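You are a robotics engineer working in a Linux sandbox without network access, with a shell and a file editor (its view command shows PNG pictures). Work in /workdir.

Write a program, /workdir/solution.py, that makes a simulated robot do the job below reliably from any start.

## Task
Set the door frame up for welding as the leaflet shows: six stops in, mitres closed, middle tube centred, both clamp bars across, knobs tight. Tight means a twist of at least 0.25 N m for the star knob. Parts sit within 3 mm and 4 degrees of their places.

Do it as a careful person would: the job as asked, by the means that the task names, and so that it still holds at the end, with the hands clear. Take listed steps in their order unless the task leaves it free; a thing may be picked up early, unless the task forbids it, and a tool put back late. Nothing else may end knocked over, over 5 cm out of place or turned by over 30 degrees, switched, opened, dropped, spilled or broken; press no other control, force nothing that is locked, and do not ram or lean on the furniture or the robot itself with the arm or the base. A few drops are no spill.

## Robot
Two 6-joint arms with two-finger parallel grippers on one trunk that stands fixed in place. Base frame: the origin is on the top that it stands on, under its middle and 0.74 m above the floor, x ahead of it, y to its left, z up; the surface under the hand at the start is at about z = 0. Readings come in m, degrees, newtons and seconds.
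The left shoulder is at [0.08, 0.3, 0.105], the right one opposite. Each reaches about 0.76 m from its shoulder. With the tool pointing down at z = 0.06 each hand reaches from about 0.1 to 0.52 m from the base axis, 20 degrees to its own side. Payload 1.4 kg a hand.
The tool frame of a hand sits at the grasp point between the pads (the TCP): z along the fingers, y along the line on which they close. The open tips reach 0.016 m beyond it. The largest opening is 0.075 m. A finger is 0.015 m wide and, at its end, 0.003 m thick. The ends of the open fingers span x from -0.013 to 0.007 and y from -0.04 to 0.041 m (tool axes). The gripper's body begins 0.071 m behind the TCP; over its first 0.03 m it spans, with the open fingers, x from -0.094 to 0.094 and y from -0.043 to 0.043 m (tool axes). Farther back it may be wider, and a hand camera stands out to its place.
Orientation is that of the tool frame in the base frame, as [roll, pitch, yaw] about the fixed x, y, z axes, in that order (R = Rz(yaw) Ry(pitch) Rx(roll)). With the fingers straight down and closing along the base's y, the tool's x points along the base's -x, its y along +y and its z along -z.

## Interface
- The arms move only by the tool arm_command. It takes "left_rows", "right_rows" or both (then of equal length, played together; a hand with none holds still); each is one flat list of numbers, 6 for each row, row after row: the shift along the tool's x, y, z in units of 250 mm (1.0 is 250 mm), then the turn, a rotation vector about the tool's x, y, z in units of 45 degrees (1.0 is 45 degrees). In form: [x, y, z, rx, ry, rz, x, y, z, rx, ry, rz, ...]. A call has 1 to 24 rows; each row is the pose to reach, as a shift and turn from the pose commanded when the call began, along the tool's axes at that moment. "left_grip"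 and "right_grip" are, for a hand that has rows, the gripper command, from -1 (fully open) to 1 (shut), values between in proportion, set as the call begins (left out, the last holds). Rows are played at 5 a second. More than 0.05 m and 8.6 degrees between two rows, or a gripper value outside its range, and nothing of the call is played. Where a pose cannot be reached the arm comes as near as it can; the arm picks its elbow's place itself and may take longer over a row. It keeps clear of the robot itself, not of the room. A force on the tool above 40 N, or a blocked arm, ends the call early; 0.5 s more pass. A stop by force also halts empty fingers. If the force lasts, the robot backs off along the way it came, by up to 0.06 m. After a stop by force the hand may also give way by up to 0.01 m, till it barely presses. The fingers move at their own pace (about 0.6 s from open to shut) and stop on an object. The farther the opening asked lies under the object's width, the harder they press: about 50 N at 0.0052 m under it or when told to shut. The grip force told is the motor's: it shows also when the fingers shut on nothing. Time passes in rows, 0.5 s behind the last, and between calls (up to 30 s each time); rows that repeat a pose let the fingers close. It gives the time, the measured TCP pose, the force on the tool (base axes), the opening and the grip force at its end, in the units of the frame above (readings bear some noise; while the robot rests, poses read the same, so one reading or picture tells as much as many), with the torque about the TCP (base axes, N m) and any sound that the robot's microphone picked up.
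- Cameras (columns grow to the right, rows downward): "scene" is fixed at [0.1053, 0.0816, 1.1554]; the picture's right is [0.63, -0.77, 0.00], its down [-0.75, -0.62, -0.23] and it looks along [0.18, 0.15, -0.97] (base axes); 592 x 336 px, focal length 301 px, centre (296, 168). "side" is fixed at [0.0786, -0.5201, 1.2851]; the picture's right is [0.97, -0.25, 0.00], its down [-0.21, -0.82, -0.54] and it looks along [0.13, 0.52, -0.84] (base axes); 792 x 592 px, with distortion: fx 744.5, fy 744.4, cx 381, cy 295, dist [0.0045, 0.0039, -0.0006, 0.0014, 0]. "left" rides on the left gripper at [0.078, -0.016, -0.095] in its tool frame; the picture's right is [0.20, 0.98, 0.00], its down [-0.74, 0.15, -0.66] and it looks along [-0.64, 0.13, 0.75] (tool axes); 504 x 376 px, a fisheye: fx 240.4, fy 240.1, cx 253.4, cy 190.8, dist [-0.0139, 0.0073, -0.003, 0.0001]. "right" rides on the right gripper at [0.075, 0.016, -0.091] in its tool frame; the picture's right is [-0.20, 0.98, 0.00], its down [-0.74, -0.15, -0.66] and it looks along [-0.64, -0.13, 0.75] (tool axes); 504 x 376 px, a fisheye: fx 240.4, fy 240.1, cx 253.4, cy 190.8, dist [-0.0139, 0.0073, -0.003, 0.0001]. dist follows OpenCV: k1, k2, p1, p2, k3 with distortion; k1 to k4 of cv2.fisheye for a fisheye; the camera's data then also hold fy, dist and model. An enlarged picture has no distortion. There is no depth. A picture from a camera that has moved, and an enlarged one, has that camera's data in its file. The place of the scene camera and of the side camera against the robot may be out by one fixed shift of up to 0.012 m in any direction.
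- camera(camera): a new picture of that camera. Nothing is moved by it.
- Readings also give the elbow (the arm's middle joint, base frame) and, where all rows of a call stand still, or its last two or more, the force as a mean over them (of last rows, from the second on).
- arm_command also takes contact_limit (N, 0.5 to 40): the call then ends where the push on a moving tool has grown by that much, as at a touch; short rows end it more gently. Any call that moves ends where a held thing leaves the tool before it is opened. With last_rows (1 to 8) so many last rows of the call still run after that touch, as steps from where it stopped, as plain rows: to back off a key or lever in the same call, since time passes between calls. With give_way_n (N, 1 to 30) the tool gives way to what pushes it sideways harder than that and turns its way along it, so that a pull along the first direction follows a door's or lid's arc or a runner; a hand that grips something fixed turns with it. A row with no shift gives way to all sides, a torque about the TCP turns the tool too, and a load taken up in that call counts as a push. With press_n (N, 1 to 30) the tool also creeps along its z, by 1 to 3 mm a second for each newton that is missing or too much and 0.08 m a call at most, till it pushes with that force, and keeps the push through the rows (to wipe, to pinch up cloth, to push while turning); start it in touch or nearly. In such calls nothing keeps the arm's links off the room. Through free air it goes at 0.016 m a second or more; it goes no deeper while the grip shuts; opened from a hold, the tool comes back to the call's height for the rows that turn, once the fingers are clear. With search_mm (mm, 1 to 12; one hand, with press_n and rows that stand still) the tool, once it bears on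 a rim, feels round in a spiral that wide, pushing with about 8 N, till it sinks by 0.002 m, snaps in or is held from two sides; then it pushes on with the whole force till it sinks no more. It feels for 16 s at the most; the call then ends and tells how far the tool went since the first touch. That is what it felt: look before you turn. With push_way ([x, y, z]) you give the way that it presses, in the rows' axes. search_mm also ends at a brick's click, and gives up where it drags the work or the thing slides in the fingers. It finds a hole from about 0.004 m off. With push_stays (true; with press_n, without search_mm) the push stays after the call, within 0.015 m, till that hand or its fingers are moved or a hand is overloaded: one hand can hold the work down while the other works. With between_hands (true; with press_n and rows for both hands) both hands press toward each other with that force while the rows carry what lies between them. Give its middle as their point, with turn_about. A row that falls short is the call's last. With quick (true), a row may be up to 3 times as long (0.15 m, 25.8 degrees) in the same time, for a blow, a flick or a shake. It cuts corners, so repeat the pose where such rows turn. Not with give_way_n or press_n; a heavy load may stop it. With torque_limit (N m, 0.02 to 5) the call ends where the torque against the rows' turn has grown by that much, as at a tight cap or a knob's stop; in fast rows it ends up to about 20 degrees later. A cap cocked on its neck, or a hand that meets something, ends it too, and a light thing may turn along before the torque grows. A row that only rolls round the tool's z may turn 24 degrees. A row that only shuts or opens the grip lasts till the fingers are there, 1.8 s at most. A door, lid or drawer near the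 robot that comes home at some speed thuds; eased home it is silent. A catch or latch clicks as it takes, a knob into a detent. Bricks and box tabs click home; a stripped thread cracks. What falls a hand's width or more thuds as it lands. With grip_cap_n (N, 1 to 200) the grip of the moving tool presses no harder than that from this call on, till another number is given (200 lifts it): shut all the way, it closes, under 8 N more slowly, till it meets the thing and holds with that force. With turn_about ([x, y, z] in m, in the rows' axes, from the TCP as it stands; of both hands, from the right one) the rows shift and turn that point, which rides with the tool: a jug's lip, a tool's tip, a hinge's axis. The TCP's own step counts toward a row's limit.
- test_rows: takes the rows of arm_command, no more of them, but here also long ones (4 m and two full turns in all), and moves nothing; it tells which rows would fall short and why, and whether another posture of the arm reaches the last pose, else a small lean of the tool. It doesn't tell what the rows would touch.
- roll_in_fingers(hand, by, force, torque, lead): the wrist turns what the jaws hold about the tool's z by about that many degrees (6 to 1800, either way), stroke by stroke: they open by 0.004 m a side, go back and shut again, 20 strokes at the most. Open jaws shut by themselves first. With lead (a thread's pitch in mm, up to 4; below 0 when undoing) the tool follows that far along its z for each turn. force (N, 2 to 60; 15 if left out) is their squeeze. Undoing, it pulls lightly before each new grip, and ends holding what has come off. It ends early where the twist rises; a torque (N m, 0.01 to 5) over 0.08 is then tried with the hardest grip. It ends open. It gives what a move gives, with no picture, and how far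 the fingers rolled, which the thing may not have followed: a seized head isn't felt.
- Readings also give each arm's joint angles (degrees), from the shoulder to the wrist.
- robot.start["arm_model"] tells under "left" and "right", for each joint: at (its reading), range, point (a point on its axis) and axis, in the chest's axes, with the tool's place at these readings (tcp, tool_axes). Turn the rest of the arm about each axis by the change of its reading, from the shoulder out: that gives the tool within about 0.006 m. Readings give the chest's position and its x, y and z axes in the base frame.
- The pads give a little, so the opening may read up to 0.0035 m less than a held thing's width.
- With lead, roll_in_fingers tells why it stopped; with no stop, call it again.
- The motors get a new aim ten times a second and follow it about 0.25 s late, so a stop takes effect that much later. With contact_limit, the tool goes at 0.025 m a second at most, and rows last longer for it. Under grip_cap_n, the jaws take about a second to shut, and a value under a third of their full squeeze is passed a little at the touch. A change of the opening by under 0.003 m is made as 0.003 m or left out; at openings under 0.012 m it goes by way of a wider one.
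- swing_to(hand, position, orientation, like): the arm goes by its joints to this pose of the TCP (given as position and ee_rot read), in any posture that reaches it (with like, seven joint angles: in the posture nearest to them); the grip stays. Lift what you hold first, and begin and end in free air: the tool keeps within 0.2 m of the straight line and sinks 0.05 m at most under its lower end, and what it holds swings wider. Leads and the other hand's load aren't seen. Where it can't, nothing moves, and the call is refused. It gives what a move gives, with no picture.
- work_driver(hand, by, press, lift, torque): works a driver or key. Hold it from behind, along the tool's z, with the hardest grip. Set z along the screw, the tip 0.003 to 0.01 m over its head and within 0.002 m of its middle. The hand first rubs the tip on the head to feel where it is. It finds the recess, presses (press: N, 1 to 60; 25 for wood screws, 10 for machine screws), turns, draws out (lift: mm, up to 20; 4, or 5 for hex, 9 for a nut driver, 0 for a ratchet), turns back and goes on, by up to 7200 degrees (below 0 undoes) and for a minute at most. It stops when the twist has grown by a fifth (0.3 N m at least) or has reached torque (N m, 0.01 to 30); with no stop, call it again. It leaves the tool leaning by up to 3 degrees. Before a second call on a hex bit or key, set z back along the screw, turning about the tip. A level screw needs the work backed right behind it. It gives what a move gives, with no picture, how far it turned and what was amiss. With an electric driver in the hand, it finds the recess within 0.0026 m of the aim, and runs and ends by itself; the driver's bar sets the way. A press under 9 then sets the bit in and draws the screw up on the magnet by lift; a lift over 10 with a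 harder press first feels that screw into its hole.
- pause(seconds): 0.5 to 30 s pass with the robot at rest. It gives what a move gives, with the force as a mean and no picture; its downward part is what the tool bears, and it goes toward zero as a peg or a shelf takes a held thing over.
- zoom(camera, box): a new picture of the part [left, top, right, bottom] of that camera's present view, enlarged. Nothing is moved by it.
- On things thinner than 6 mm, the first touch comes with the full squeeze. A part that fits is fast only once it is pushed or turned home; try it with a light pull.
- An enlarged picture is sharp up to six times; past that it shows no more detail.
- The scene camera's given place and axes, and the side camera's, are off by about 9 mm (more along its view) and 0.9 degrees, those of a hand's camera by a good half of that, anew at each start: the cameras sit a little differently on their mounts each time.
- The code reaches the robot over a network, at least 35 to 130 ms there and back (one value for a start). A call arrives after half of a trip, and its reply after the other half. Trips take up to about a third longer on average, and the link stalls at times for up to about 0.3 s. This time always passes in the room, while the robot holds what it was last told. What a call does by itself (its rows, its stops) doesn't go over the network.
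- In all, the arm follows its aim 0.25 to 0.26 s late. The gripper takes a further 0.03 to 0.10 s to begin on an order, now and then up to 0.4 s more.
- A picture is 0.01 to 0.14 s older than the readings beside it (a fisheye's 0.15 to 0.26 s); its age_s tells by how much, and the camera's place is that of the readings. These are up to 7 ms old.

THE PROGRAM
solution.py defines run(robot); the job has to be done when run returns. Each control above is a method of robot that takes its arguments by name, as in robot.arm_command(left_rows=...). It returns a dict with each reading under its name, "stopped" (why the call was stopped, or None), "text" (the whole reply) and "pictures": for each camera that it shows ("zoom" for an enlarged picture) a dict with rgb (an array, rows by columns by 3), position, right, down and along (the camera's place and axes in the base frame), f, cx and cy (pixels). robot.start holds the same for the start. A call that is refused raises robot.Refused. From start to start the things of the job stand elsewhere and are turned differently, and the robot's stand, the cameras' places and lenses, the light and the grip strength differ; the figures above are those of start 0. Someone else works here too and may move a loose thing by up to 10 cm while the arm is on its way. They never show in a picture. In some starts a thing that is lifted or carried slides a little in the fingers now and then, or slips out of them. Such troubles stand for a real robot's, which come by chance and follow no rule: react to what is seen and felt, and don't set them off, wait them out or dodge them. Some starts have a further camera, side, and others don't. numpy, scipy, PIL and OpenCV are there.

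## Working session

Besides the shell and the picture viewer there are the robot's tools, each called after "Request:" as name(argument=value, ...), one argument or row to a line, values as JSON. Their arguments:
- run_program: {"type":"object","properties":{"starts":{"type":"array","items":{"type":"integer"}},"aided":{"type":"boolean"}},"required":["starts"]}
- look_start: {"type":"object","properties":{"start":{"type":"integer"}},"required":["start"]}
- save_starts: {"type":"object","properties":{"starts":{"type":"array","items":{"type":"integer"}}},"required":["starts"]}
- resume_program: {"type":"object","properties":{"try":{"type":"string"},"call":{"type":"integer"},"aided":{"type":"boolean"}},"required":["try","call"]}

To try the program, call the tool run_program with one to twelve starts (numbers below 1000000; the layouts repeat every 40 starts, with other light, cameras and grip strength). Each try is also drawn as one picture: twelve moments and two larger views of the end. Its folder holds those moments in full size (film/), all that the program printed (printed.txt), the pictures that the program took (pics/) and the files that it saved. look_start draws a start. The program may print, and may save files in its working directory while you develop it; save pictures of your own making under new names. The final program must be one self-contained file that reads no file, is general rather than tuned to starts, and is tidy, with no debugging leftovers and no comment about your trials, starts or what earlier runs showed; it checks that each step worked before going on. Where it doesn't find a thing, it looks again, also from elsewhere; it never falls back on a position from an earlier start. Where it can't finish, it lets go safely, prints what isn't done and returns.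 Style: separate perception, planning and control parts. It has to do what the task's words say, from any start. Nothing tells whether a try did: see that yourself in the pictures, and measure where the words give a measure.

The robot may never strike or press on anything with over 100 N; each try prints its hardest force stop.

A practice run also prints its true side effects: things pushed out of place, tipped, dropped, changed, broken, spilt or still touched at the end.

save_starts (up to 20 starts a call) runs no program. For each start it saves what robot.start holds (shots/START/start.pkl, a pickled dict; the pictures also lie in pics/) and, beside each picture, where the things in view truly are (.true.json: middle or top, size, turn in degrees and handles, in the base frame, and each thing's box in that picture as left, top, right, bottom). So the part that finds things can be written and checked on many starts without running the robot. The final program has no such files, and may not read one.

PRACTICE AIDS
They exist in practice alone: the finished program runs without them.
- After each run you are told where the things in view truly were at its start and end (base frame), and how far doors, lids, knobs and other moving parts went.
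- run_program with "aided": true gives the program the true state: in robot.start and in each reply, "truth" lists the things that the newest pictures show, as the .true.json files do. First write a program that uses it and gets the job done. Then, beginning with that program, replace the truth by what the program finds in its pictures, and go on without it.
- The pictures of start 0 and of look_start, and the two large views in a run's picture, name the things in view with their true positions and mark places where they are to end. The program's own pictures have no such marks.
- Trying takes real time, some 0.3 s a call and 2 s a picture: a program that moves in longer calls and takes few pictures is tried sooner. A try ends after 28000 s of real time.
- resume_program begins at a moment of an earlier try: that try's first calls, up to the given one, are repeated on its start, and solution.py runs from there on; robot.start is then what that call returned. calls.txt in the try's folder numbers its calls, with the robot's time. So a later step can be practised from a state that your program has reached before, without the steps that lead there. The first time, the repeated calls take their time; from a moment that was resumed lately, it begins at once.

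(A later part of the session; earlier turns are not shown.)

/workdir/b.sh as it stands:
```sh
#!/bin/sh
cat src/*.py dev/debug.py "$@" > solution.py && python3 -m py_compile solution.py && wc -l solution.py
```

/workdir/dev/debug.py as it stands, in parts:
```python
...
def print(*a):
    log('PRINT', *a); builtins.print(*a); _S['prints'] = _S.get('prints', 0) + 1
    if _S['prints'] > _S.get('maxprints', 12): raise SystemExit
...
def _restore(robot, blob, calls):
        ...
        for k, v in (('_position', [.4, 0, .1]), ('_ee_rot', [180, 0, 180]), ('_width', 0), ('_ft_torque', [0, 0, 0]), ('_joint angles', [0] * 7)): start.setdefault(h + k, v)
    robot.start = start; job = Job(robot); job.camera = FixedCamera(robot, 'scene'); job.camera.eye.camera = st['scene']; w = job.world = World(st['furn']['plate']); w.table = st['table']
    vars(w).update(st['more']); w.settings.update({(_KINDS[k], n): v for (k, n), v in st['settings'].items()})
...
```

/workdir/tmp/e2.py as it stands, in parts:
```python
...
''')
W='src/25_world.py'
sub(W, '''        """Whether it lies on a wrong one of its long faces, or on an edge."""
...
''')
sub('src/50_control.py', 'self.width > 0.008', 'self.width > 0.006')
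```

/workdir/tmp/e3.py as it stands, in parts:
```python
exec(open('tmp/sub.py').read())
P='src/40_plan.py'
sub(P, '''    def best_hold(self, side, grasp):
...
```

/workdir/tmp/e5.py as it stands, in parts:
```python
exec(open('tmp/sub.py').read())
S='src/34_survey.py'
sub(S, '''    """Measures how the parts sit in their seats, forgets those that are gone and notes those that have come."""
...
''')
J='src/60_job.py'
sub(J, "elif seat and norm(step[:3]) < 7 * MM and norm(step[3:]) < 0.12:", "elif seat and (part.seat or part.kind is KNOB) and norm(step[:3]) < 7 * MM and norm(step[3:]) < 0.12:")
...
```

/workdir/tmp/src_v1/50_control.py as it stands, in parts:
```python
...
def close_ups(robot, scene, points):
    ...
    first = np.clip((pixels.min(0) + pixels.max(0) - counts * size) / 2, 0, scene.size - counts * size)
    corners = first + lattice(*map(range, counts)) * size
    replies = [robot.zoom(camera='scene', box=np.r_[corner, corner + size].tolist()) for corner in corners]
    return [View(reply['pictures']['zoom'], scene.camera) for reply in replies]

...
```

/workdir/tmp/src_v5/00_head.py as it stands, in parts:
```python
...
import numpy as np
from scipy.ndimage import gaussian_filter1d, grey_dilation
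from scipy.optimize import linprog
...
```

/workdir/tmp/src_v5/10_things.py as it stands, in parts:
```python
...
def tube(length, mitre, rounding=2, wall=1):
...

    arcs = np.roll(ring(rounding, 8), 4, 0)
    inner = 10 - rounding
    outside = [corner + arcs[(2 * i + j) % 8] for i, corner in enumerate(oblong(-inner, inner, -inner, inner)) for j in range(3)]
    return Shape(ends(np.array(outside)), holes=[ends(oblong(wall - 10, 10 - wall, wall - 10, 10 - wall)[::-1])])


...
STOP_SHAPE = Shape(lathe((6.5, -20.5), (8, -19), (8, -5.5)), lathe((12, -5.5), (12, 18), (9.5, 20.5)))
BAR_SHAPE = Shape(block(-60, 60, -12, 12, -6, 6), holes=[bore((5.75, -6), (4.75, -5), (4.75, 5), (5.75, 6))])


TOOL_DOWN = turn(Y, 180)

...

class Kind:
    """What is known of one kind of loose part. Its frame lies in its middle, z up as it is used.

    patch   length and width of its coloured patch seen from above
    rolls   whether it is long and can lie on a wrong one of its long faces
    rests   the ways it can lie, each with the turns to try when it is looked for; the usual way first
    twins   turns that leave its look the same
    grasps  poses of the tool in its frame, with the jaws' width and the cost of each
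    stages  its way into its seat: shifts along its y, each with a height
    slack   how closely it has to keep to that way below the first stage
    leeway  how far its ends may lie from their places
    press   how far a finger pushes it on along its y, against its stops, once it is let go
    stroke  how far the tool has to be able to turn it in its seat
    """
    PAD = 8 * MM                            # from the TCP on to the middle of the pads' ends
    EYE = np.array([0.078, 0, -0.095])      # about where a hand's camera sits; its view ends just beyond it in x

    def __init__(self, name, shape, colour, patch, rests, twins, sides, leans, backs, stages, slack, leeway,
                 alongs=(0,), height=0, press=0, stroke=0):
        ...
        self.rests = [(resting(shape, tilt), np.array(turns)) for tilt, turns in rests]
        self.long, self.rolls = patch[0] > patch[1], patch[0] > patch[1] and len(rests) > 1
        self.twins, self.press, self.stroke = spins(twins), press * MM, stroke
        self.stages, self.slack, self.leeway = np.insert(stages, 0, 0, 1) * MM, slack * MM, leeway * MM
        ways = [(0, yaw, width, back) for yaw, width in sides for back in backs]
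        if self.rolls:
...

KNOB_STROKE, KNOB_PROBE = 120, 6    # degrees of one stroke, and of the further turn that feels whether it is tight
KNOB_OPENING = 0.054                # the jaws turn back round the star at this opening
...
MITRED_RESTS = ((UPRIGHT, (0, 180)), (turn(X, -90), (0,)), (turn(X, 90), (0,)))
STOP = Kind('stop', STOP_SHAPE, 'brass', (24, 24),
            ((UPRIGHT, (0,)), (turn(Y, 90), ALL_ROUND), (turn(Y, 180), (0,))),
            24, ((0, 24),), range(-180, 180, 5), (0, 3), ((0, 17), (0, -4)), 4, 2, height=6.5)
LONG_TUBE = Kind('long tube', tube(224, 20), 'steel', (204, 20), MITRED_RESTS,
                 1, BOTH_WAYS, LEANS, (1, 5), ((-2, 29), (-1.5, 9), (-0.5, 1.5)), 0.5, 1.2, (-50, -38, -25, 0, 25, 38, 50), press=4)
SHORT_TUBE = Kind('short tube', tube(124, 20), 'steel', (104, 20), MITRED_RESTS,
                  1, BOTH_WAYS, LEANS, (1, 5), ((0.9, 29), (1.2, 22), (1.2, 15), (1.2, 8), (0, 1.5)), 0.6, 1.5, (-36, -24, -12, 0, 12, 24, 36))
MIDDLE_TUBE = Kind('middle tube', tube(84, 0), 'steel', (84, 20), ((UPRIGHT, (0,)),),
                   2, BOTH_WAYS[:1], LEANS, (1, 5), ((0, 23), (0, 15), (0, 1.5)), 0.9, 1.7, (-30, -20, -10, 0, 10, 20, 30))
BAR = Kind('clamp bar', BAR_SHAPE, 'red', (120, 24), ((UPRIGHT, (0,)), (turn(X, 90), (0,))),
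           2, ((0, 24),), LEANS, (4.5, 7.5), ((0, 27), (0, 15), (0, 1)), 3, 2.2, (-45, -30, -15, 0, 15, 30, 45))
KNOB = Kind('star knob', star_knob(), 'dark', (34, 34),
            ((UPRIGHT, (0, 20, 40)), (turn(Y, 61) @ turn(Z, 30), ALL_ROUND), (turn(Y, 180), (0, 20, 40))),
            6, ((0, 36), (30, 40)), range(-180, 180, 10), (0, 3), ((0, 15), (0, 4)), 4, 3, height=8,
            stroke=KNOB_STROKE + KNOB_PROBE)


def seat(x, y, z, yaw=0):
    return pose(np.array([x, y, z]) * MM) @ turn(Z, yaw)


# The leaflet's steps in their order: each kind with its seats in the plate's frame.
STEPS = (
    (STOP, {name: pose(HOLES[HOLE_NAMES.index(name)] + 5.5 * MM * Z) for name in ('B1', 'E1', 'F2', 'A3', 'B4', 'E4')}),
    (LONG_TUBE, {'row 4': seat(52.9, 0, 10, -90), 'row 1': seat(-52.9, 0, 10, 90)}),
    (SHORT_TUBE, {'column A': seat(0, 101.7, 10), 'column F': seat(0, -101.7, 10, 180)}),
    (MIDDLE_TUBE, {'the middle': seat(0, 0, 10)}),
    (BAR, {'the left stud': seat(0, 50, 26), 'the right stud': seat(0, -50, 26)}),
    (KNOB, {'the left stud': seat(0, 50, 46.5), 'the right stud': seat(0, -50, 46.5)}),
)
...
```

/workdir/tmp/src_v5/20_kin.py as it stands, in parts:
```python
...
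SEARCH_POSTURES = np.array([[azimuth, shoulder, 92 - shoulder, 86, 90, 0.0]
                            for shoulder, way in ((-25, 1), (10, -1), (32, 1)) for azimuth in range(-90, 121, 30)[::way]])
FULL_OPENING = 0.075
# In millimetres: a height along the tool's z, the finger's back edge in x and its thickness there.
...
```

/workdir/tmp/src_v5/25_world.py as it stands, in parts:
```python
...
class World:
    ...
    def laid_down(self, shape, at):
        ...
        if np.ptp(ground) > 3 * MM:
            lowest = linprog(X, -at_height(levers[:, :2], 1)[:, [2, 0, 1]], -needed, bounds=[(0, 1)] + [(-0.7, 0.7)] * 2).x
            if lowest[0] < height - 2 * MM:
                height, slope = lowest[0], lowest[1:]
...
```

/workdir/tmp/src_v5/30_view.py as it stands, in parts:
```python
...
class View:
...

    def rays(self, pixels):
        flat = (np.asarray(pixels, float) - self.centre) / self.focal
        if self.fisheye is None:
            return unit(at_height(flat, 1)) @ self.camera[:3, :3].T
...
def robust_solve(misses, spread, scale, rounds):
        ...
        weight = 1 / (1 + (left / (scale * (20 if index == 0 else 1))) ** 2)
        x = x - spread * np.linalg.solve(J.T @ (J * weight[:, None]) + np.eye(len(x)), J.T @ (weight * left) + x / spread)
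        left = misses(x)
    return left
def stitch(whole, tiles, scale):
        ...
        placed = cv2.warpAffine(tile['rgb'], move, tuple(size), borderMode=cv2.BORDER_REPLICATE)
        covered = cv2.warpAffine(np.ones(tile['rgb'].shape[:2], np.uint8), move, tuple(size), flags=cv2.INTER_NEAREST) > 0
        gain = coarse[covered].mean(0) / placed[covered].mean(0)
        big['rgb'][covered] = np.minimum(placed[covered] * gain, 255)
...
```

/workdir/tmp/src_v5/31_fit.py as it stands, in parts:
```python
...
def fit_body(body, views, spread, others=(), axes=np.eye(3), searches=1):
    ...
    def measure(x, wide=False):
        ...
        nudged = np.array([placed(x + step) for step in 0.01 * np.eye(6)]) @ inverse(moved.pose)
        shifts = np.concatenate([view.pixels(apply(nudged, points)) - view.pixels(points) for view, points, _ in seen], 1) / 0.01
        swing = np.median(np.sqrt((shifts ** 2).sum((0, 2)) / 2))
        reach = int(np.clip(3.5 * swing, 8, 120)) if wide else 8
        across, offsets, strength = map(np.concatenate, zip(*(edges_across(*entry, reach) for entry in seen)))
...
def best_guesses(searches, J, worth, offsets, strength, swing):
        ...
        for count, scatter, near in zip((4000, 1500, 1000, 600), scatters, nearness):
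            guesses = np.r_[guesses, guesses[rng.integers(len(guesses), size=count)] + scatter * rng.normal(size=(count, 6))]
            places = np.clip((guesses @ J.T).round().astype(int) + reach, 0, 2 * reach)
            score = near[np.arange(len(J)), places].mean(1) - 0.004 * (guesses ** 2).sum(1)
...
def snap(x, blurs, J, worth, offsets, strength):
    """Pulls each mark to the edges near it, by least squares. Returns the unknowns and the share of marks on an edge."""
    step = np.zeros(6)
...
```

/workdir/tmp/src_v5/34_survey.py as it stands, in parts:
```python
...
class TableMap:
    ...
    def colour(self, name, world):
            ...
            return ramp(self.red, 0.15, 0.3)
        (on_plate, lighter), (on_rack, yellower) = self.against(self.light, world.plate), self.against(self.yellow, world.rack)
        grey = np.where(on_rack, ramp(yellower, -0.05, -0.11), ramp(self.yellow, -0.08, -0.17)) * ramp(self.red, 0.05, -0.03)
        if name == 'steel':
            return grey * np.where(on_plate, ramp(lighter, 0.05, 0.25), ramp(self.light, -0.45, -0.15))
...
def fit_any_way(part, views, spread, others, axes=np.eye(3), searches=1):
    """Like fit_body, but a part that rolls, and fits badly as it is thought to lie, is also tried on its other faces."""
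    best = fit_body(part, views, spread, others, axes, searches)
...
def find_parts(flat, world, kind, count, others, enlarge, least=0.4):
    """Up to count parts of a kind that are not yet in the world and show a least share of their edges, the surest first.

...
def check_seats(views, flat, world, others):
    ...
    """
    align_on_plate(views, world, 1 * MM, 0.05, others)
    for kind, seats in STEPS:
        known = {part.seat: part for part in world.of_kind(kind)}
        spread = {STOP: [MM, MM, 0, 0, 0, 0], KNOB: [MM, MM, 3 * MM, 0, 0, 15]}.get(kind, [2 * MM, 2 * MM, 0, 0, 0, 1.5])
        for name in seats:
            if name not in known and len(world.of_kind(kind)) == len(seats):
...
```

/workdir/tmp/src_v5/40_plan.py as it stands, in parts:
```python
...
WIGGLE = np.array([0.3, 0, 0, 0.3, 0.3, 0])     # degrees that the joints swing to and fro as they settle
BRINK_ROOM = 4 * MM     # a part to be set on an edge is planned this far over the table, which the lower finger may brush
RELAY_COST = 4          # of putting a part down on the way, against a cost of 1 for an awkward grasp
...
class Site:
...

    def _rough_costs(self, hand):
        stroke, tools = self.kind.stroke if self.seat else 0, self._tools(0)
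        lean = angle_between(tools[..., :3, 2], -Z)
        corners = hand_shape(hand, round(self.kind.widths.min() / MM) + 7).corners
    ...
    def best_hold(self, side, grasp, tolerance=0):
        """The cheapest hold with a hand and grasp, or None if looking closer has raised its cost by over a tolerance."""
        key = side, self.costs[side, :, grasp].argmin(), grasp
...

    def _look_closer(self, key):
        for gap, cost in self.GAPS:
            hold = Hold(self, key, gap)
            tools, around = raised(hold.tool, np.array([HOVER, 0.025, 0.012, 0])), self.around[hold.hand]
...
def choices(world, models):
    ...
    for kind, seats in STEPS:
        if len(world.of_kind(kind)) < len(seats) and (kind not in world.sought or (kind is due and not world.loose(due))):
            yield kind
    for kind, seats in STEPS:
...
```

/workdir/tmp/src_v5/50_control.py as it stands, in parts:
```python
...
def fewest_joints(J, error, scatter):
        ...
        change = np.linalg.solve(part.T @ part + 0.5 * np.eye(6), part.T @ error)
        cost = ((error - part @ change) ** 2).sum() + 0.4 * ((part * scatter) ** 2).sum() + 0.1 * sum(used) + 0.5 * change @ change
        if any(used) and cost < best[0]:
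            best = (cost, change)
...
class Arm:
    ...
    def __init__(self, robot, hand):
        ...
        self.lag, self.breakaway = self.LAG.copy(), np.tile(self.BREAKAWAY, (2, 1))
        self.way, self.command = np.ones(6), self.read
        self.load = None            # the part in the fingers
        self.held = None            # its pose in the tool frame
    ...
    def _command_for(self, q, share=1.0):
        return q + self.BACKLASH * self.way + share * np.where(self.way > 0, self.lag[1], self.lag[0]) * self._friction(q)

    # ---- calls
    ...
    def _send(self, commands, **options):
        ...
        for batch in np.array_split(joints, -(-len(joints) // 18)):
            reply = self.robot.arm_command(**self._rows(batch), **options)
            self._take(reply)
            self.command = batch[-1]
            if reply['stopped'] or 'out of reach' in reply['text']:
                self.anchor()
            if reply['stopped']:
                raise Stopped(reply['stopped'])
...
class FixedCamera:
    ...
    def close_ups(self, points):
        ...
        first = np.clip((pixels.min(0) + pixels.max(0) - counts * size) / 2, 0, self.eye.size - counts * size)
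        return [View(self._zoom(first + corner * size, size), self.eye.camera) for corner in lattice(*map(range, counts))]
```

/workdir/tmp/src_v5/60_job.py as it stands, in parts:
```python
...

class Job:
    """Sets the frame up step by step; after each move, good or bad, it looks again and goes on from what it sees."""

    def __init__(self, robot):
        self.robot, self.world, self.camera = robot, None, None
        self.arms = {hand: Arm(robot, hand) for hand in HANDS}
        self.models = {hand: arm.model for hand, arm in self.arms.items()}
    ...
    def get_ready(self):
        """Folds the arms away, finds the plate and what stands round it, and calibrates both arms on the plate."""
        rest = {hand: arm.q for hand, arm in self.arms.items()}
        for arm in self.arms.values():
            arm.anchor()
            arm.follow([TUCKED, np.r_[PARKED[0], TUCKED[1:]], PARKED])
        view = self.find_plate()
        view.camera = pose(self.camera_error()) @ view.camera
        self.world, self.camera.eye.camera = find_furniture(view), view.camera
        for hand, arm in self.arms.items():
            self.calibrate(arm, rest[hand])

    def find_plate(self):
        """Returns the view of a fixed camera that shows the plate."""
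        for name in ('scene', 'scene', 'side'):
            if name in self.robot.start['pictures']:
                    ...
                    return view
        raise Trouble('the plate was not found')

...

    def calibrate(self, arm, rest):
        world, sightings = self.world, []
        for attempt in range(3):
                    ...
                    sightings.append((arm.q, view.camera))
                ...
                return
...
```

View /workdir/tmp/t.png

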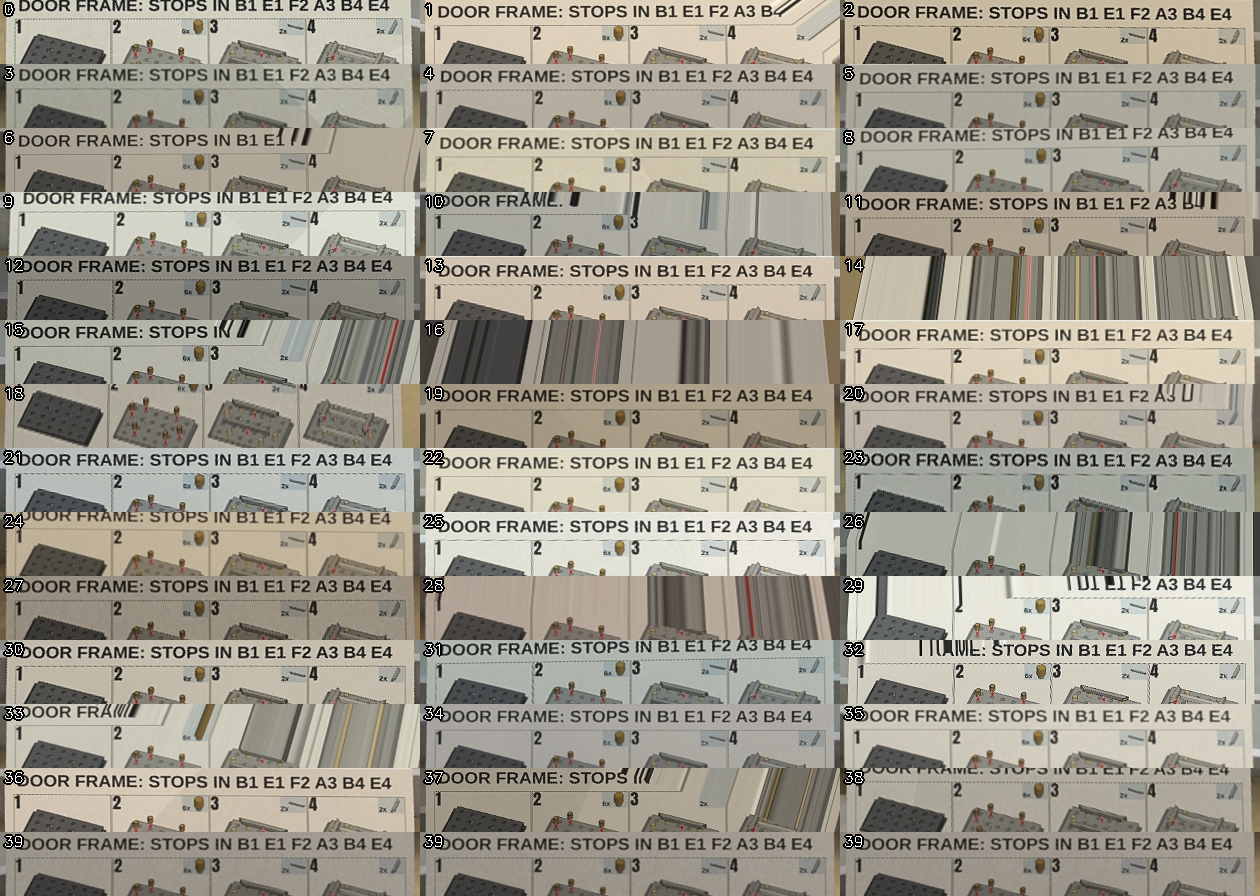

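```bash
cd /workdir && cat tmp/sub.py && cat > tmp/e1.py <<'E'
exec(open('tmp/sub.py').read())
f='src/10_things.py'
sub(f,"""    arcs = np.roll(ring(rounding, 8), 4, 0)
    inner = 10 - rounding
    outside = [corner + arcs[(2 * i + j) % 8] for i, corner in enumerate(oblong(-inner, inner, -inner, inner)) for j in range(3)]
    return Shape(ends(np.array(outside)), holes=[ends(oblong(wall - 10, 10 - wall, wall - 10, 10 - wall)[::-1])])
""","""    square, arcs = oblong(-1, 1, -1, 1), np.roll(ring(rounding, 8), 4, 0)
    outside = [(10 - rounding) * corner + arcs[(2 * i + j) % 8] for i, corner in enumerate(square) for j in range(3)]
    return Shape(ends(np.array(outside)), holes=[ends((10 - wall) * square[::-1])])
""")
between(f,"class Kind:","    PAD = 8 * MM",'''class Kind:
    """What is known of one kind of loose part, given in millimetres. Its frame lies in its middle, z up as it is used.

    patch   length and width of its coloured patch seen from above
    rests   the ways it can lie, each with the turns to try when it is looked for; the usual way first
    twins   how many turns about its z leave its look the same
    sides   the turns about its z at which the jaws can take it, each with its width there
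    leans   the angles by which the tool may lean about the line on which the jaws close
    alongs  where along its x it may be gripped
    height  where on its z it is gripped
    backs   how far the pads may stay short of that point
    stages  its way into its seat: shifts along its y, each with a height
    slack   how closely it has to keep to that way below the first stage
    leeway  how far its ends may lie from their places
    press   how far a finger pushes it on along its y, against its stops, once it is let go
    stroke  by how many degrees the tool has to be able to turn it in its seat
    """
''')
between(f,"        ways = [(0, yaw, width, back)","KNOB_STROKE, KNOB_PROBE",'''        self.grasps, self.widths, self.costs = self._grasps(sides, leans, alongs, height, backs)

    def _grasps(self, sides, leans, alongs, height, backs):
        """Poses of the tool in its frame, with the jaws' width and the cost of each."""
        ways = [(0, yaw, width, back) for yaw, width in sides for back in backs]
        if self.rolls:
            thickness = np.ptp(self.shape.corners[:, 2]) / MM
            ways += [(roll, yaw, thickness, 8) for yaw, _ in sides for roll in (-90, 90)]
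        way, lean, along = lattice(range(len(ways)), leans, alongs).T
        roll, yaw, width, back = np.array(ways, float)[way.astype(int)].T
        grasps = (pose((np.outer(along, X) + height * Z) * MM) @ turn(X, roll) @ turn(Z, yaw) @ TOOL_DOWN
                  @ turn(Y, lean) @ pose(-np.outer(self.PAD + back * MM, Z)))
        seen = apply(inverse(grasps), self.shape.corners) - self.EYE
        out_of_view = np.clip(heading(seen[..., ::-2]).max(1) - 5, 0, 15)
        costs = (along / 35) ** 2 + (out_of_view / 12) ** 2 + 0.1 * (back - min(backs) + abs(width - sides[0][1]))
        return grasps, width * MM, costs


''')
sub(f,"""        self.long, self.rolls = patch[0] > patch[1], patch[0] > patch[1] and len(rests) > 1
""","""        self.long = patch[0] > patch[1]
        self.rolls = self.long and len(rests) > 1       # it can lie on a wrong one of its long faces
""")
between(f,"STOP = Kind(","def seat(",'''STOP = Kind(
    'stop', STOP_SHAPE, 'brass', patch=(24, 24), twins=24,
    rests=((UPRIGHT, (0,)), (turn(Y, 90), ALL_ROUND), (turn(Y, 180), (0,))),
    sides=((0, 24),), leans=range(-180, 180, 5), height=6.5, backs=(0, 3),
    stages=((0, 17), (0, -4)), slack=4, leeway=2)
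LONG_TUBE = Kind(
    'long tube', tube(224, 20), 'steel', patch=(204, 20), twins=1, rests=MITRED_RESTS,
    sides=BOTH_WAYS, leans=LEANS, alongs=(-50, -38, -25, 0, 25, 38, 50), backs=(1, 5),
    stages=((-2, 29), (-1.5, 9), (-0.5, 1.5)), slack=0.5, leeway=1.2, press=4)
SHORT_TUBE = Kind(
    'short tube', tube(124, 20), 'steel', patch=(104, 20), twins=1, rests=MITRED_RESTS,
    sides=BOTH_WAYS, leans=LEANS, alongs=range(-36, 37, 12), backs=(1, 5),
    stages=((0.9, 29), (1.2, 22), (1.2, 15), (1.2, 8), (0, 1.5)), slack=0.6, leeway=1.5)
MIDDLE_TUBE = Kind(
    'middle tube', tube(84, 0), 'steel', patch=(84, 20), twins=2, rests=((UPRIGHT, (0,)),),
    sides=((0, 20),), leans=LEANS, alongs=range(-30, 31, 10), backs=(1, 5),
    stages=((0, 23), (0, 15), (0, 1.5)), slack=0.9, leeway=1.7)
BAR = Kind(
    'clamp bar', BAR_SHAPE, 'red', patch=(120, 24), twins=2, rests=((UPRIGHT, (0,)), (turn(X, 90), (0,))),
    sides=((0, 24),), leans=LEANS, alongs=range(-45, 46, 15), backs=(4.5, 7.5),
    stages=((0, 27), (0, 15), (0, 1)), slack=3, leeway=2.2)
KNOB = Kind(
    'star knob', star_knob(), 'dark', patch=(34, 34), twins=6,
    rests=((UPRIGHT, (0, 20, 40)), (turn(Y, 61) @ turn(Z, 30), ALL_ROUND), (turn(Y, 180), (0, 20, 40))),
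    sides=((0, 36), (30, 40)), leans=range(-180, 180, 10), height=8, backs=(0, 3),
    stages=((0, 15), (0, 4)), slack=4, leeway=3, stroke=KNOB_STROKE + KNOB_PROBE)


''')
sub(f,"def __init__(self, name, shape, colour, patch, rests, twins, sides, leans, backs, stages, slack, leeway,","def __init__(self, name, shape, colour, *, patch, rests, twins, sides, leans, backs, stages, slack, leeway,")
sub(f,"""bore((5.75, -6), (4.75, -5), (4.75, 5), (5.75, 6))])


TOOL_DOWN""","""bore((5.75, -6), (4.75, -5), (4.75, 5), (5.75, 6))])
TOOL_DOWN""")
f='src/20_kin.py'
sub(f,"""                            for shoulder, way in ((-25, 1), (10, -1), (32, 1)) for azimuth in range(-90, 121, 30)[::way]])""",
"""                            for shoulder, way in ((-25, 1), (10, -1), (32, 1))
                            for azimuth in range(-90, 121, 30)[::way]])""")
f='src/25_world.py'
sub(f,"""            lowest = linprog(X, -at_height(levers[:, :2], 1)[:, [2, 0, 1]], -needed, bounds=[(0, 1)] + [(-0.7, 0.7)] * 2).x
""","""            lifts = np.c_[np.ones(len(levers)), levers[:, :2]]
            lowest = linprog([1, 0, 0], -lifts, -needed, bounds=[(0, 1), (-0.7, 0.7), (-0.7, 0.7)]).x
""")
f='src/30_view.py'
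sub(f,"""        x = x - spread * np.linalg.solve(J.T @ (J * weight[:, None]) + np.eye(len(x)), J.T @ (weight * left) + x / spread)
""","""        stiffness = J.T @ (J * weight[:, None]) + np.eye(len(x))
        x = x - spread * np.linalg.solve(stiffness, J.T @ (weight * left) + x / spread)
""")
sub(f,"""        covered = cv2.warpAffine(np.ones(tile['rgb'].shape[:2], np.uint8), move, tuple(size), flags=cv2.INTER_NEAREST) > 0
""","""        mask = np.ones(tile['rgb'].shape[:2], np.uint8)
        covered = cv2.warpAffine(mask, move, tuple(size), flags=cv2.INTER_NEAREST) > 0
""")
f='src/31_fit.py'
sub(f,"""        shifts = np.concatenate([view.pixels(apply(nudged, points)) - view.pixels(points) for view, points, _ in seen], 1) / 0.01
""","""        shifts = np.concatenate([view.pixels(apply(nudged, points)) - view.pixels(points)
                                 for view, points, _ in seen], 1) / 0.01
""")
sub(f,"""            guesses = np.r_[guesses, guesses[rng.integers(len(guesses), size=count)] + scatter * rng.normal(size=(count, 6))]
""","""            parents = guesses[rng.integers(len(guesses), size=count)]
            guesses = np.r_[guesses, parents + scatter * rng.normal(size=(count, 6))]
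""")
sub(f,"Pulls each mark to the edges near it, by least squares. Returns the unknowns and the share of marks on an edge.","Pulls the marks to edges near by, by least squares. Returns the unknowns and the share of marks on an edge.")
f='src/34_survey.py'
sub(f,"""        (on_plate, lighter), (on_rack, yellower) = self.against(self.light, world.plate), self.against(self.yellow, world.rack)
        grey = np.where(on_rack, ramp(yellower, -0.05, -0.11), ramp(self.yellow, -0.08, -0.17)) * ramp(self.red, 0.05, -0.03)
""","""        on_plate, lighter = self.against(self.light, world.plate)
        on_rack, yellower = self.against(self.yellow, world.rack)
        grey = np.where(on_rack, ramp(yellower, -0.05, -0.11), ramp(self.yellow, -0.08, -0.17))
        grey *= ramp(self.red, 0.05, -0.03)
""")
sub(f,"Like fit_body, but a part that rolls, and fits badly as it is thought to lie, is also tried on its other faces.","Like fit_body, but a part that rolls and does not fit well is also tried on its other faces.")
sub(f,"Up to count parts of a kind that are not yet in the world and show a least share of their edges, the surest first.","Up to count new parts of a kind that show a least share of their edges, the surest first.")
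sub(f,"""        spread = {STOP: [MM, MM, 0, 0, 0, 0], KNOB: [MM, MM, 3 * MM, 0, 0, 15]}.get(kind, [2 * MM, 2 * MM, 0, 0, 0, 1.5])
""","""        spread = spreads.get(kind, [2 * MM, 2 * MM, 0, 0, 0, 1.5])
""")
sub(f,"""    align_on_plate(views, world, 1 * MM, 0.05, others)
""","""    align_on_plate(views, world, 1 * MM, 0.05, others)
    spreads = {STOP: [MM, MM, 0, 0, 0, 0], KNOB: [MM, MM, 3 * MM, 0, 0, 15]}
""")
f='src/40_plan.py'
sub(f,"a part to be set on an edge is planned this far over the table, which the lower finger may brush","room that is planned under a part to be set on an edge, for the lower finger")
sub(f,"The cheapest hold with a hand and grasp, or None if looking closer has raised its cost by over a tolerance.","The cheapest hold with a hand and grasp, or None if a closer look adds over a tolerance to its cost.")
sub(f,"""        if len(world.of_kind(kind)) < len(seats) and (kind not in world.sought or (kind is due and not world.loose(due))):
""","""        needed_now = kind is due and not world.loose(due)
        if len(world.of_kind(kind)) < len(seats) and (needed_now or kind not in world.sought):
""")
f='src/50_control.py'
sub(f,"""        cost = ((error - part @ change) ** 2).sum() + 0.4 * ((part * scatter) ** 2).sum() + 0.1 * sum(used) + 0.5 * change @ change
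""","""        effort = 0.4 * ((part * scatter) ** 2).sum() + 0.1 * sum(used) + 0.5 * change @ change
        cost = ((error - part @ change) ** 2).sum() + effort
""")
sub(f,"""        return q + self.BACKLASH * self.way + share * np.where(self.way > 0, self.lag[1], self.lag[0]) * self._friction(q)
""","""        lag = np.where(self.way > 0, self.lag[1], self.lag[0]) * self._friction(q)
        return q + self.BACKLASH * self.way + share * lag
""")
sub(f,"""        return [View(self._zoom(first + corner * size, size), self.eye.camera) for corner in lattice(*map(range, counts))]
""","""        corners = first + lattice(*map(range, counts)) * size
        return [View(self._zoom(corner, size), self.eye.camera) for corner in corners]
""")
f='src/60_job.py'
sub(f,"""            others, flat = [arm.fingers, world.plate, *trunks(self.models, arm.hand)], TableMap(arm.look(), world.table, 48)
""","""            flat = TableMap(arm.look(), world.table, 48)
            others = [arm.fingers, world.plate, *trunks(self.models, arm.hand)]
""")
sub(f,"Sets the load down on the table from the hover over it. A finger that is under it is drawn out, and it tips.","Sets the load down on the table from the hover. A finger that is under it is drawn out, and it tips.")
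sub(f,"""spin=0.3, sight=lambda: self.sight_plate(arm, goal.at))""","""spin=0.3,
                   sight=lambda: self.sight_plate(arm, goal.at))""")
sub(f,"Winds the knob in the fingers down its stud, stroke by stroke, until it is tight. Returns the last stroke's angle.","Winds the held knob down its stud, stroke by stroke, until it is tight. Returns the last stroke's angle.")
E
cat > tmp/snap.py <<'E'
import sys,glob,pickle
for f in sorted(glob.glob(sys.argv[1]+'/*.py')): exec(compile(open(f).read(),f,'exec'))
pickle.dump({k.name:{a:(v if isinstance(v,(np.ndarray,float,int,bool,str)) else None) for a,v in vars(k).items()}|{'marks':k.shape.marks,'r':np.array([r for r,_ in k.rests])} for k in KINDS},open(sys.argv[2],'wb'))
E
python3 tmp/snap.py src tmp/a.pkl && python3 tmp/e1.py && python3 tmp/snap.py src tmp/b.pkl && python3 - <<'E'
import pickle,numpy as np
a,b=[pickle.load(open(f'/workdir/tmp/{x}.pkl','rb')) for x in 'ab']
print([(k,n) for k in a for n in a[k] if not (np.allclose(a[k][n],b[k][n]) if isinstance(a[k][n],np.ndarray) else a[k][n]==b[k][n])])
E
awk 'length>120 {print FILENAME":"FNR": "$0}' src/*.py; sed -n 55,150p src/10_things.py
```

```text
def sub(f, a, b, n=1):
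    s = open(f).read(); assert s.count(a) >= 1, (f, a); assert n != 1 or s.count(a) == 1, (f, a, s.count(a)); open(f, 'w').write(s.replace(a, b))
def between(f, a, b, new):
    s = open(f).read(); i = s.index(a); j = s.index(b, i); open(f, 'w').write(s[:i] + new + s[j:])
[]


def spins(count):
    return turn(Z, np.arange(count) * 360 / count)


def resting(shape, tilt):
    """The pose of a shape that rests on the level 0 with a given tilt."""
    return raised(tilt, -Body(shape, tilt).bottom)


class Kind:
    """What is known of one kind of loose part, given in millimetres. Its frame lies in its middle, z up as it is used.

    patch   length and width of its coloured patch seen from above
    rests   the ways it can lie, each with the turns to try when it is looked for; the usual way first
    twins   how many turns about its z leave its look the same
    sides   the turns about its z at which the jaws can take it, each with its width there
    leans   the angles by which the tool may lean about the line on which the jaws close
    alongs  where along its x it may be gripped
    height  where on its z it is gripped
    backs   how far the pads may stay short of that point
    stages  its way into its seat: shifts along its y, each with a height
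    slack   how closely it has to keep to that way below the first stage
    leeway  how far its ends may lie from their places
    press   how far a finger pushes it on along its y, against its stops, once it is let go
    stroke  by how many degrees the tool has to be able to turn it in its seat
    """
    PAD = 8 * MM                            # from the TCP on to the middle of the pads' ends
    EYE = np.array([0.078, 0, -0.095])      # about where a hand's camera sits; its view ends just beyond it in x

    def __init__(self, name, shape, colour, *, patch, rests, twins, sides, leans, backs, stages, slack, leeway,
                 alongs=(0,), height=0, press=0, stroke=0):
        self.name, self.shape, self.colour, self.patch = name, shape, colour, np.array(patch) * MM
        self.rests = [(resting(shape, tilt), np.array(turns)) for tilt, turns in rests]
        self.long = patch[0] > patch[1]
        self.rolls = self.long and len(rests) > 1       # it can lie on a wrong one of its long faces
        self.twins, self.press, self.stroke = spins(twins), press * MM, stroke
        self.stages, self.slack, self.leeway = np.insert(stages, 0, 0, 1) * MM, slack * MM, leeway * MM
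        self.grasps, self.widths, self.costs = self._grasps(sides, leans, alongs, height, backs)

    def _grasps(self, sides, leans, alongs, height, backs):
        """Poses of the tool in its frame, with the jaws' width and the cost of each."""
        ways = [(0, yaw, width, back) for yaw, width in sides for back in backs]
        if self.rolls:
            thickness = np.ptp(self.shape.corners[:, 2]) / MM
            ways += [(roll, yaw, thickness, 8) for yaw, _ in sides for roll in (-90, 90)]
        way, lean, along = lattice(range(len(ways)), leans, alongs).T
        roll, yaw, width, back = np.array(ways, float)[way.astype(int)].T
        grasps = (pose((np.outer(along, X) + height * Z) * MM) @ turn(X, roll) @ turn(Z, yaw) @ TOOL_DOWN
                  @ turn(Y, lean) @ pose(-np.outer(self.PAD + back * MM, Z)))
        seen = apply(inverse(grasps), self.shape.corners) - self.EYE
        out_of_view = np.clip(heading(seen[..., ::-2]).max(1) - 5, 0, 15)
        costs = (along / 35) ** 2 + (out_of_view / 12) ** 2 + 0.1 * (back - min(backs) + abs(width - sides[0][1]))
        return grasps, width * MM, costs


KNOB_STROKE, KNOB_PROBE = 120, 6    # degrees of one stroke, and of the further turn that feels whether it is tight
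KNOB_OPENING = 0.054                # the jaws turn back round the star at this opening
UPRIGHT, ALL_ROUND = np.eye(4), range(0, 360, 30)
BOTH_WAYS, LEANS = ((0, 20), (180, 20)), (-30, -20, -10, 0, 10, 20, 30, 38, 45)
MITRED_RESTS = ((UPRIGHT, (0, 180)), (turn(X, -90), (0,)), (turn(X, 90), (0,)))
STOP = Kind(
    'stop', STOP_SHAPE, 'brass', patch=(24, 24), twins=24,
    rests=((UPRIGHT, (0,)), (turn(Y, 90), ALL_ROUND), (turn(Y, 180), (0,))),
    sides=((0, 24),), leans=range(-180, 180, 5), height=6.5, backs=(0, 3),
    stages=((0, 17), (0, -4)), slack=4, leeway=2)
LONG_TUBE = Kind(
    'long tube', tube(224, 20), 'steel', patch=(204, 20), twins=1, rests=MITRED_RESTS,
    sides=BOTH_WAYS, leans=LEANS, alongs=(-50, -38, -25, 0, 25, 38, 50), backs=(1, 5),
    stages=((-2, 29), (-1.5, 9), (-0.5, 1.5)), slack=0.5, leeway=1.2, press=4)
SHORT_TUBE = Kind(
    'short tube', tube(124, 20), 'steel', patch=(104, 20), twins=1, rests=MITRED_RESTS,
    sides=BOTH_WAYS, leans=LEANS, alongs=range(-36, 37, 12), backs=(1, 5),
    stages=((0.9, 29), (1.2, 22), (1.2, 15), (1.2, 8), (0, 1.5)), slack=0.6, leeway=1.5)
MIDDLE_TUBE = Kind(
    'middle tube', tube(84, 0), 'steel', patch=(84, 20), twins=2, rests=((UPRIGHT, (0,)),),
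    sides=((0, 20),), leans=LEANS, alongs=range(-30, 31, 10), backs=(1, 5),
    stages=((0, 23), (0, 15), (0, 1.5)), slack=0.9, leeway=1.7)
BAR = Kind(
    'clamp bar', BAR_SHAPE, 'red', patch=(120, 24), twins=2, rests=((UPRIGHT, (0,)), (turn(X, 90), (0,))),
    sides=((0, 24),), leans=LEANS, alongs=range(-45, 46, 15), backs=(4.5, 7.5),
    stages=((0, 27), (0, 15), (0, 1)), slack=3, leeway=2.2)
KNOB = Kind(
    'star knob', star_knob(), 'dark', patch=(34, 34), twins=6,
    rests=((UPRIGHT, (0, 20, 40)), (turn(Y, 61) @ turn(Z, 30), ALL_ROUND), (turn(Y, 180), (0, 20, 40))),
    sides=((0, 36), (30, 40)), leans=range(-180, 180, 10), height=8, backs=(0, 3),
    stages=((0, 15), (0, 4)), slack=4, leeway=3, stroke=KNOB_STROKE + KNOB_PROBE)


def seat(x, y, z, yaw=0):
    return pose(np.array([x, y, z]) * MM) @ turn(Z, yaw)


# The leaflet's steps in their order: each kind with its seats in the plate's frame.
STEPS = (
```

```bash
cd /workdir && cat > tmp/e2.py <<'E'
exec(open('tmp/sub.py').read())
f='src/50_control.py'
sub(f,"""            reply = self.robot.arm_command(**self._rows(batch), **options)
            self._take(reply)
""","""            try:
                reply = self.robot.arm_command(**self._rows(batch), **options)
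            except self.robot.Refused as refusal:
                raise Trouble('a move was refused') from refusal
            self._take(reply)
""")
sub(f,"""        self.way, self.command = np.ones(6), self.read
""","""        self.way, self.command, self.first_posture = np.ones(6), self.read, self.read
""")
f='src/60_job.py'
sub(f,"""        self.robot, self.world, self.camera = robot, None, None
""","""        self.robot, self.world, self.camera, self.ready = robot, None, None, False
""")
between(f,"        rest = {hand: arm.q","    def find_plate",'''        for arm in self.arms.values():
            if not arm.parked:
                arm.anchor()
                arm.follow([TUCKED, np.r_[PARKED[0], TUCKED[1:]], PARKED])
        view = self.find_plate()
        view.camera = pose(self.camera_error()) @ view.camera
        self.world, self.camera.eye.camera = find_furniture(view), view.camera
        for arm in self.arms.values():
            self.calibrate(arm)
        self.ready = True

''')
sub(f,"def calibrate(self, arm, rest):\n","def calibrate(self, arm):\n        \"\"\"Fits the arm's model to its camera's views of the plate from many postures.\"\"\"\n")
sub(f,"calibrate(arm.model, sightings, rest) < 1","calibrate(arm.model, sightings, arm.first_posture) < 1")
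sub(f,"""Tells whether there was one.\"\"\"
        self.survey()
""","""Tells whether there was one.\"\"\"
        if not self.ready:
            self.get_ready()
        self.survey()
""")
between(f,"    def work(self):","def what_is_left",'''    def work(self):
        """Goes on step by step until nothing is left to do, or the same thing has gone wrong too often."""
        troubles = collections.Counter()
        for _ in range(120):
            try:
                if not self.step():
                    break
            except Exception as trouble:    # whatever has gone wrong, the hands must let go safely
                print(f'Looking again: {trouble}.')
                self.let_go()
                troubles[str(trouble)] += 1
                if troubles[str(trouble)] >= (2 if isinstance(trouble, NotFound) else 8):
                    break
        for arm in self.arms.values() if self.world else ():
            with contextlib.suppress(Trouble):
                self.park(arm)


''')
sub(f,"raise Trouble('the plate was not found')","raise NotFound('the plate was not found')")
sub(f,"raise Trouble(f'a {kind.name} was not found')","raise NotFound(f'a {kind.name} was not found')")
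sub(f,"""class Job:
""","""class NotFound(Trouble):
    \"\"\"A thing shows in none of the views that were tried.\"\"\"


class Job:
""")
s=open(f).read(); s=s[:s.index("def run(robot):")]+'''def run(robot):
    job = Job(robot)
    job.work()
    left = what_is_left(job.world) if job.ready else ['the whole job']
    print('Not done: ' + '; '.join(left) + '.' if left else 'The door frame is set up.')
'''
open(f,'w').write(s)
f='dev/debug.py'
sub(f,"    log('PRINT', *a); builtins.print(*a);","    e = __import__('sys').exc_info()[1]\n    if e is not None and not isinstance(e, Trouble): log(traceback.format_exc())\n    log('PRINT', *a); builtins.print(*a);")
sub(f,"robot.start = start; job = Job(robot);","robot.start = start; job = Job(robot); job.ready = True;")
E
python3 tmp/e2.py && ./b.sh && awk 'length>120 {print FILENAME":"FNR": "$0}' src/*.py; python3 - <<'E'
import ast,re,glob
src=''.join(open(f).read() for f in sorted(glob.glob('/workdir/src/*.py')))
t=ast.parse(src)
names=set()
for n in ast.walk(t):
    if isinstance(n,(ast.FunctionDef,ast.ClassDef)): names.add(n.name)
    elif isinstance(n,ast.Name) and isinstance(n.ctx,ast.Store): names.add(n.id)
    elif isinstance(n,ast.Attribute) and isinstance(n.ctx,ast.Store): names.add(n.attr)
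    elif isinstance(n,ast.arg): names.add(n.arg)
    elif isinstance(n,ast.alias): names.add((n.asname or n.name).split('.')[0])
used={n.id for n in ast.walk(t) if isinstance(n,ast.Name) and isinstance(n.ctx,ast.Load)}|{n.attr for n in ast.walk(t) if isinstance(n,ast.Attribute) and isinstance(n.ctx,ast.Load)}
print('unused',sorted(names-used))
import builtins
print('undefined',sorted({n.id for n in ast.walk(t) if isinstance(n,ast.Name) and isinstance(n.ctx,ast.Load)}-names-set(dir(builtins))))
print('no docstring',[n.name for n in ast.walk(t) if isinstance(n,ast.FunctionDef) and not ast.get_docstring(n) and n.end_lineno-n.lineno>7])
E
```

```text
2459 solution.py
unused ['_', 'gaussian_filter1d', 'run']
undefined ['refusal', 'trouble']
no docstring ['__init__', '__init__', '__init__', 'rays', '__init__', '_rough_costs', '_look_closer', '__init__', 'pick_up']
```

```bash
cd /workdir && cat > tmp/e3.py <<'E'
exec(open('tmp/sub.py').read())
sub('src/00_head.py',"gaussian_filter1d, ","")
sub('src/30_view.py',"    def rays(self, pixels):\n",'    def rays(self, pixels):\n        """The directions in which pixels look."""\n')
sub('src/40_plan.py',"    def _rough_costs(self, hand):\n",'    def _rough_costs(self, hand):\n        """Costs by lean, reach and the room of the hand\'s corners."""\n')
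sub('src/40_plan.py',"    def _look_closer(self, key):\n",'    def _look_closer(self, key):\n        """The hold with the widest opening that has room all the way down, and what it costs on top."""\n')
sub('src/60_job.py',"    def pick_up(self, arm, hold):\n",'    def pick_up(self, arm, hold):\n        """Looks at a part from the hover, comes down round it and grips it."""\n')
E
python3 tmp/e3.py && ./b.sh && grep -n gaussian_filter1d src/* dev/debug.py
```

```text
2463 solution.py
```

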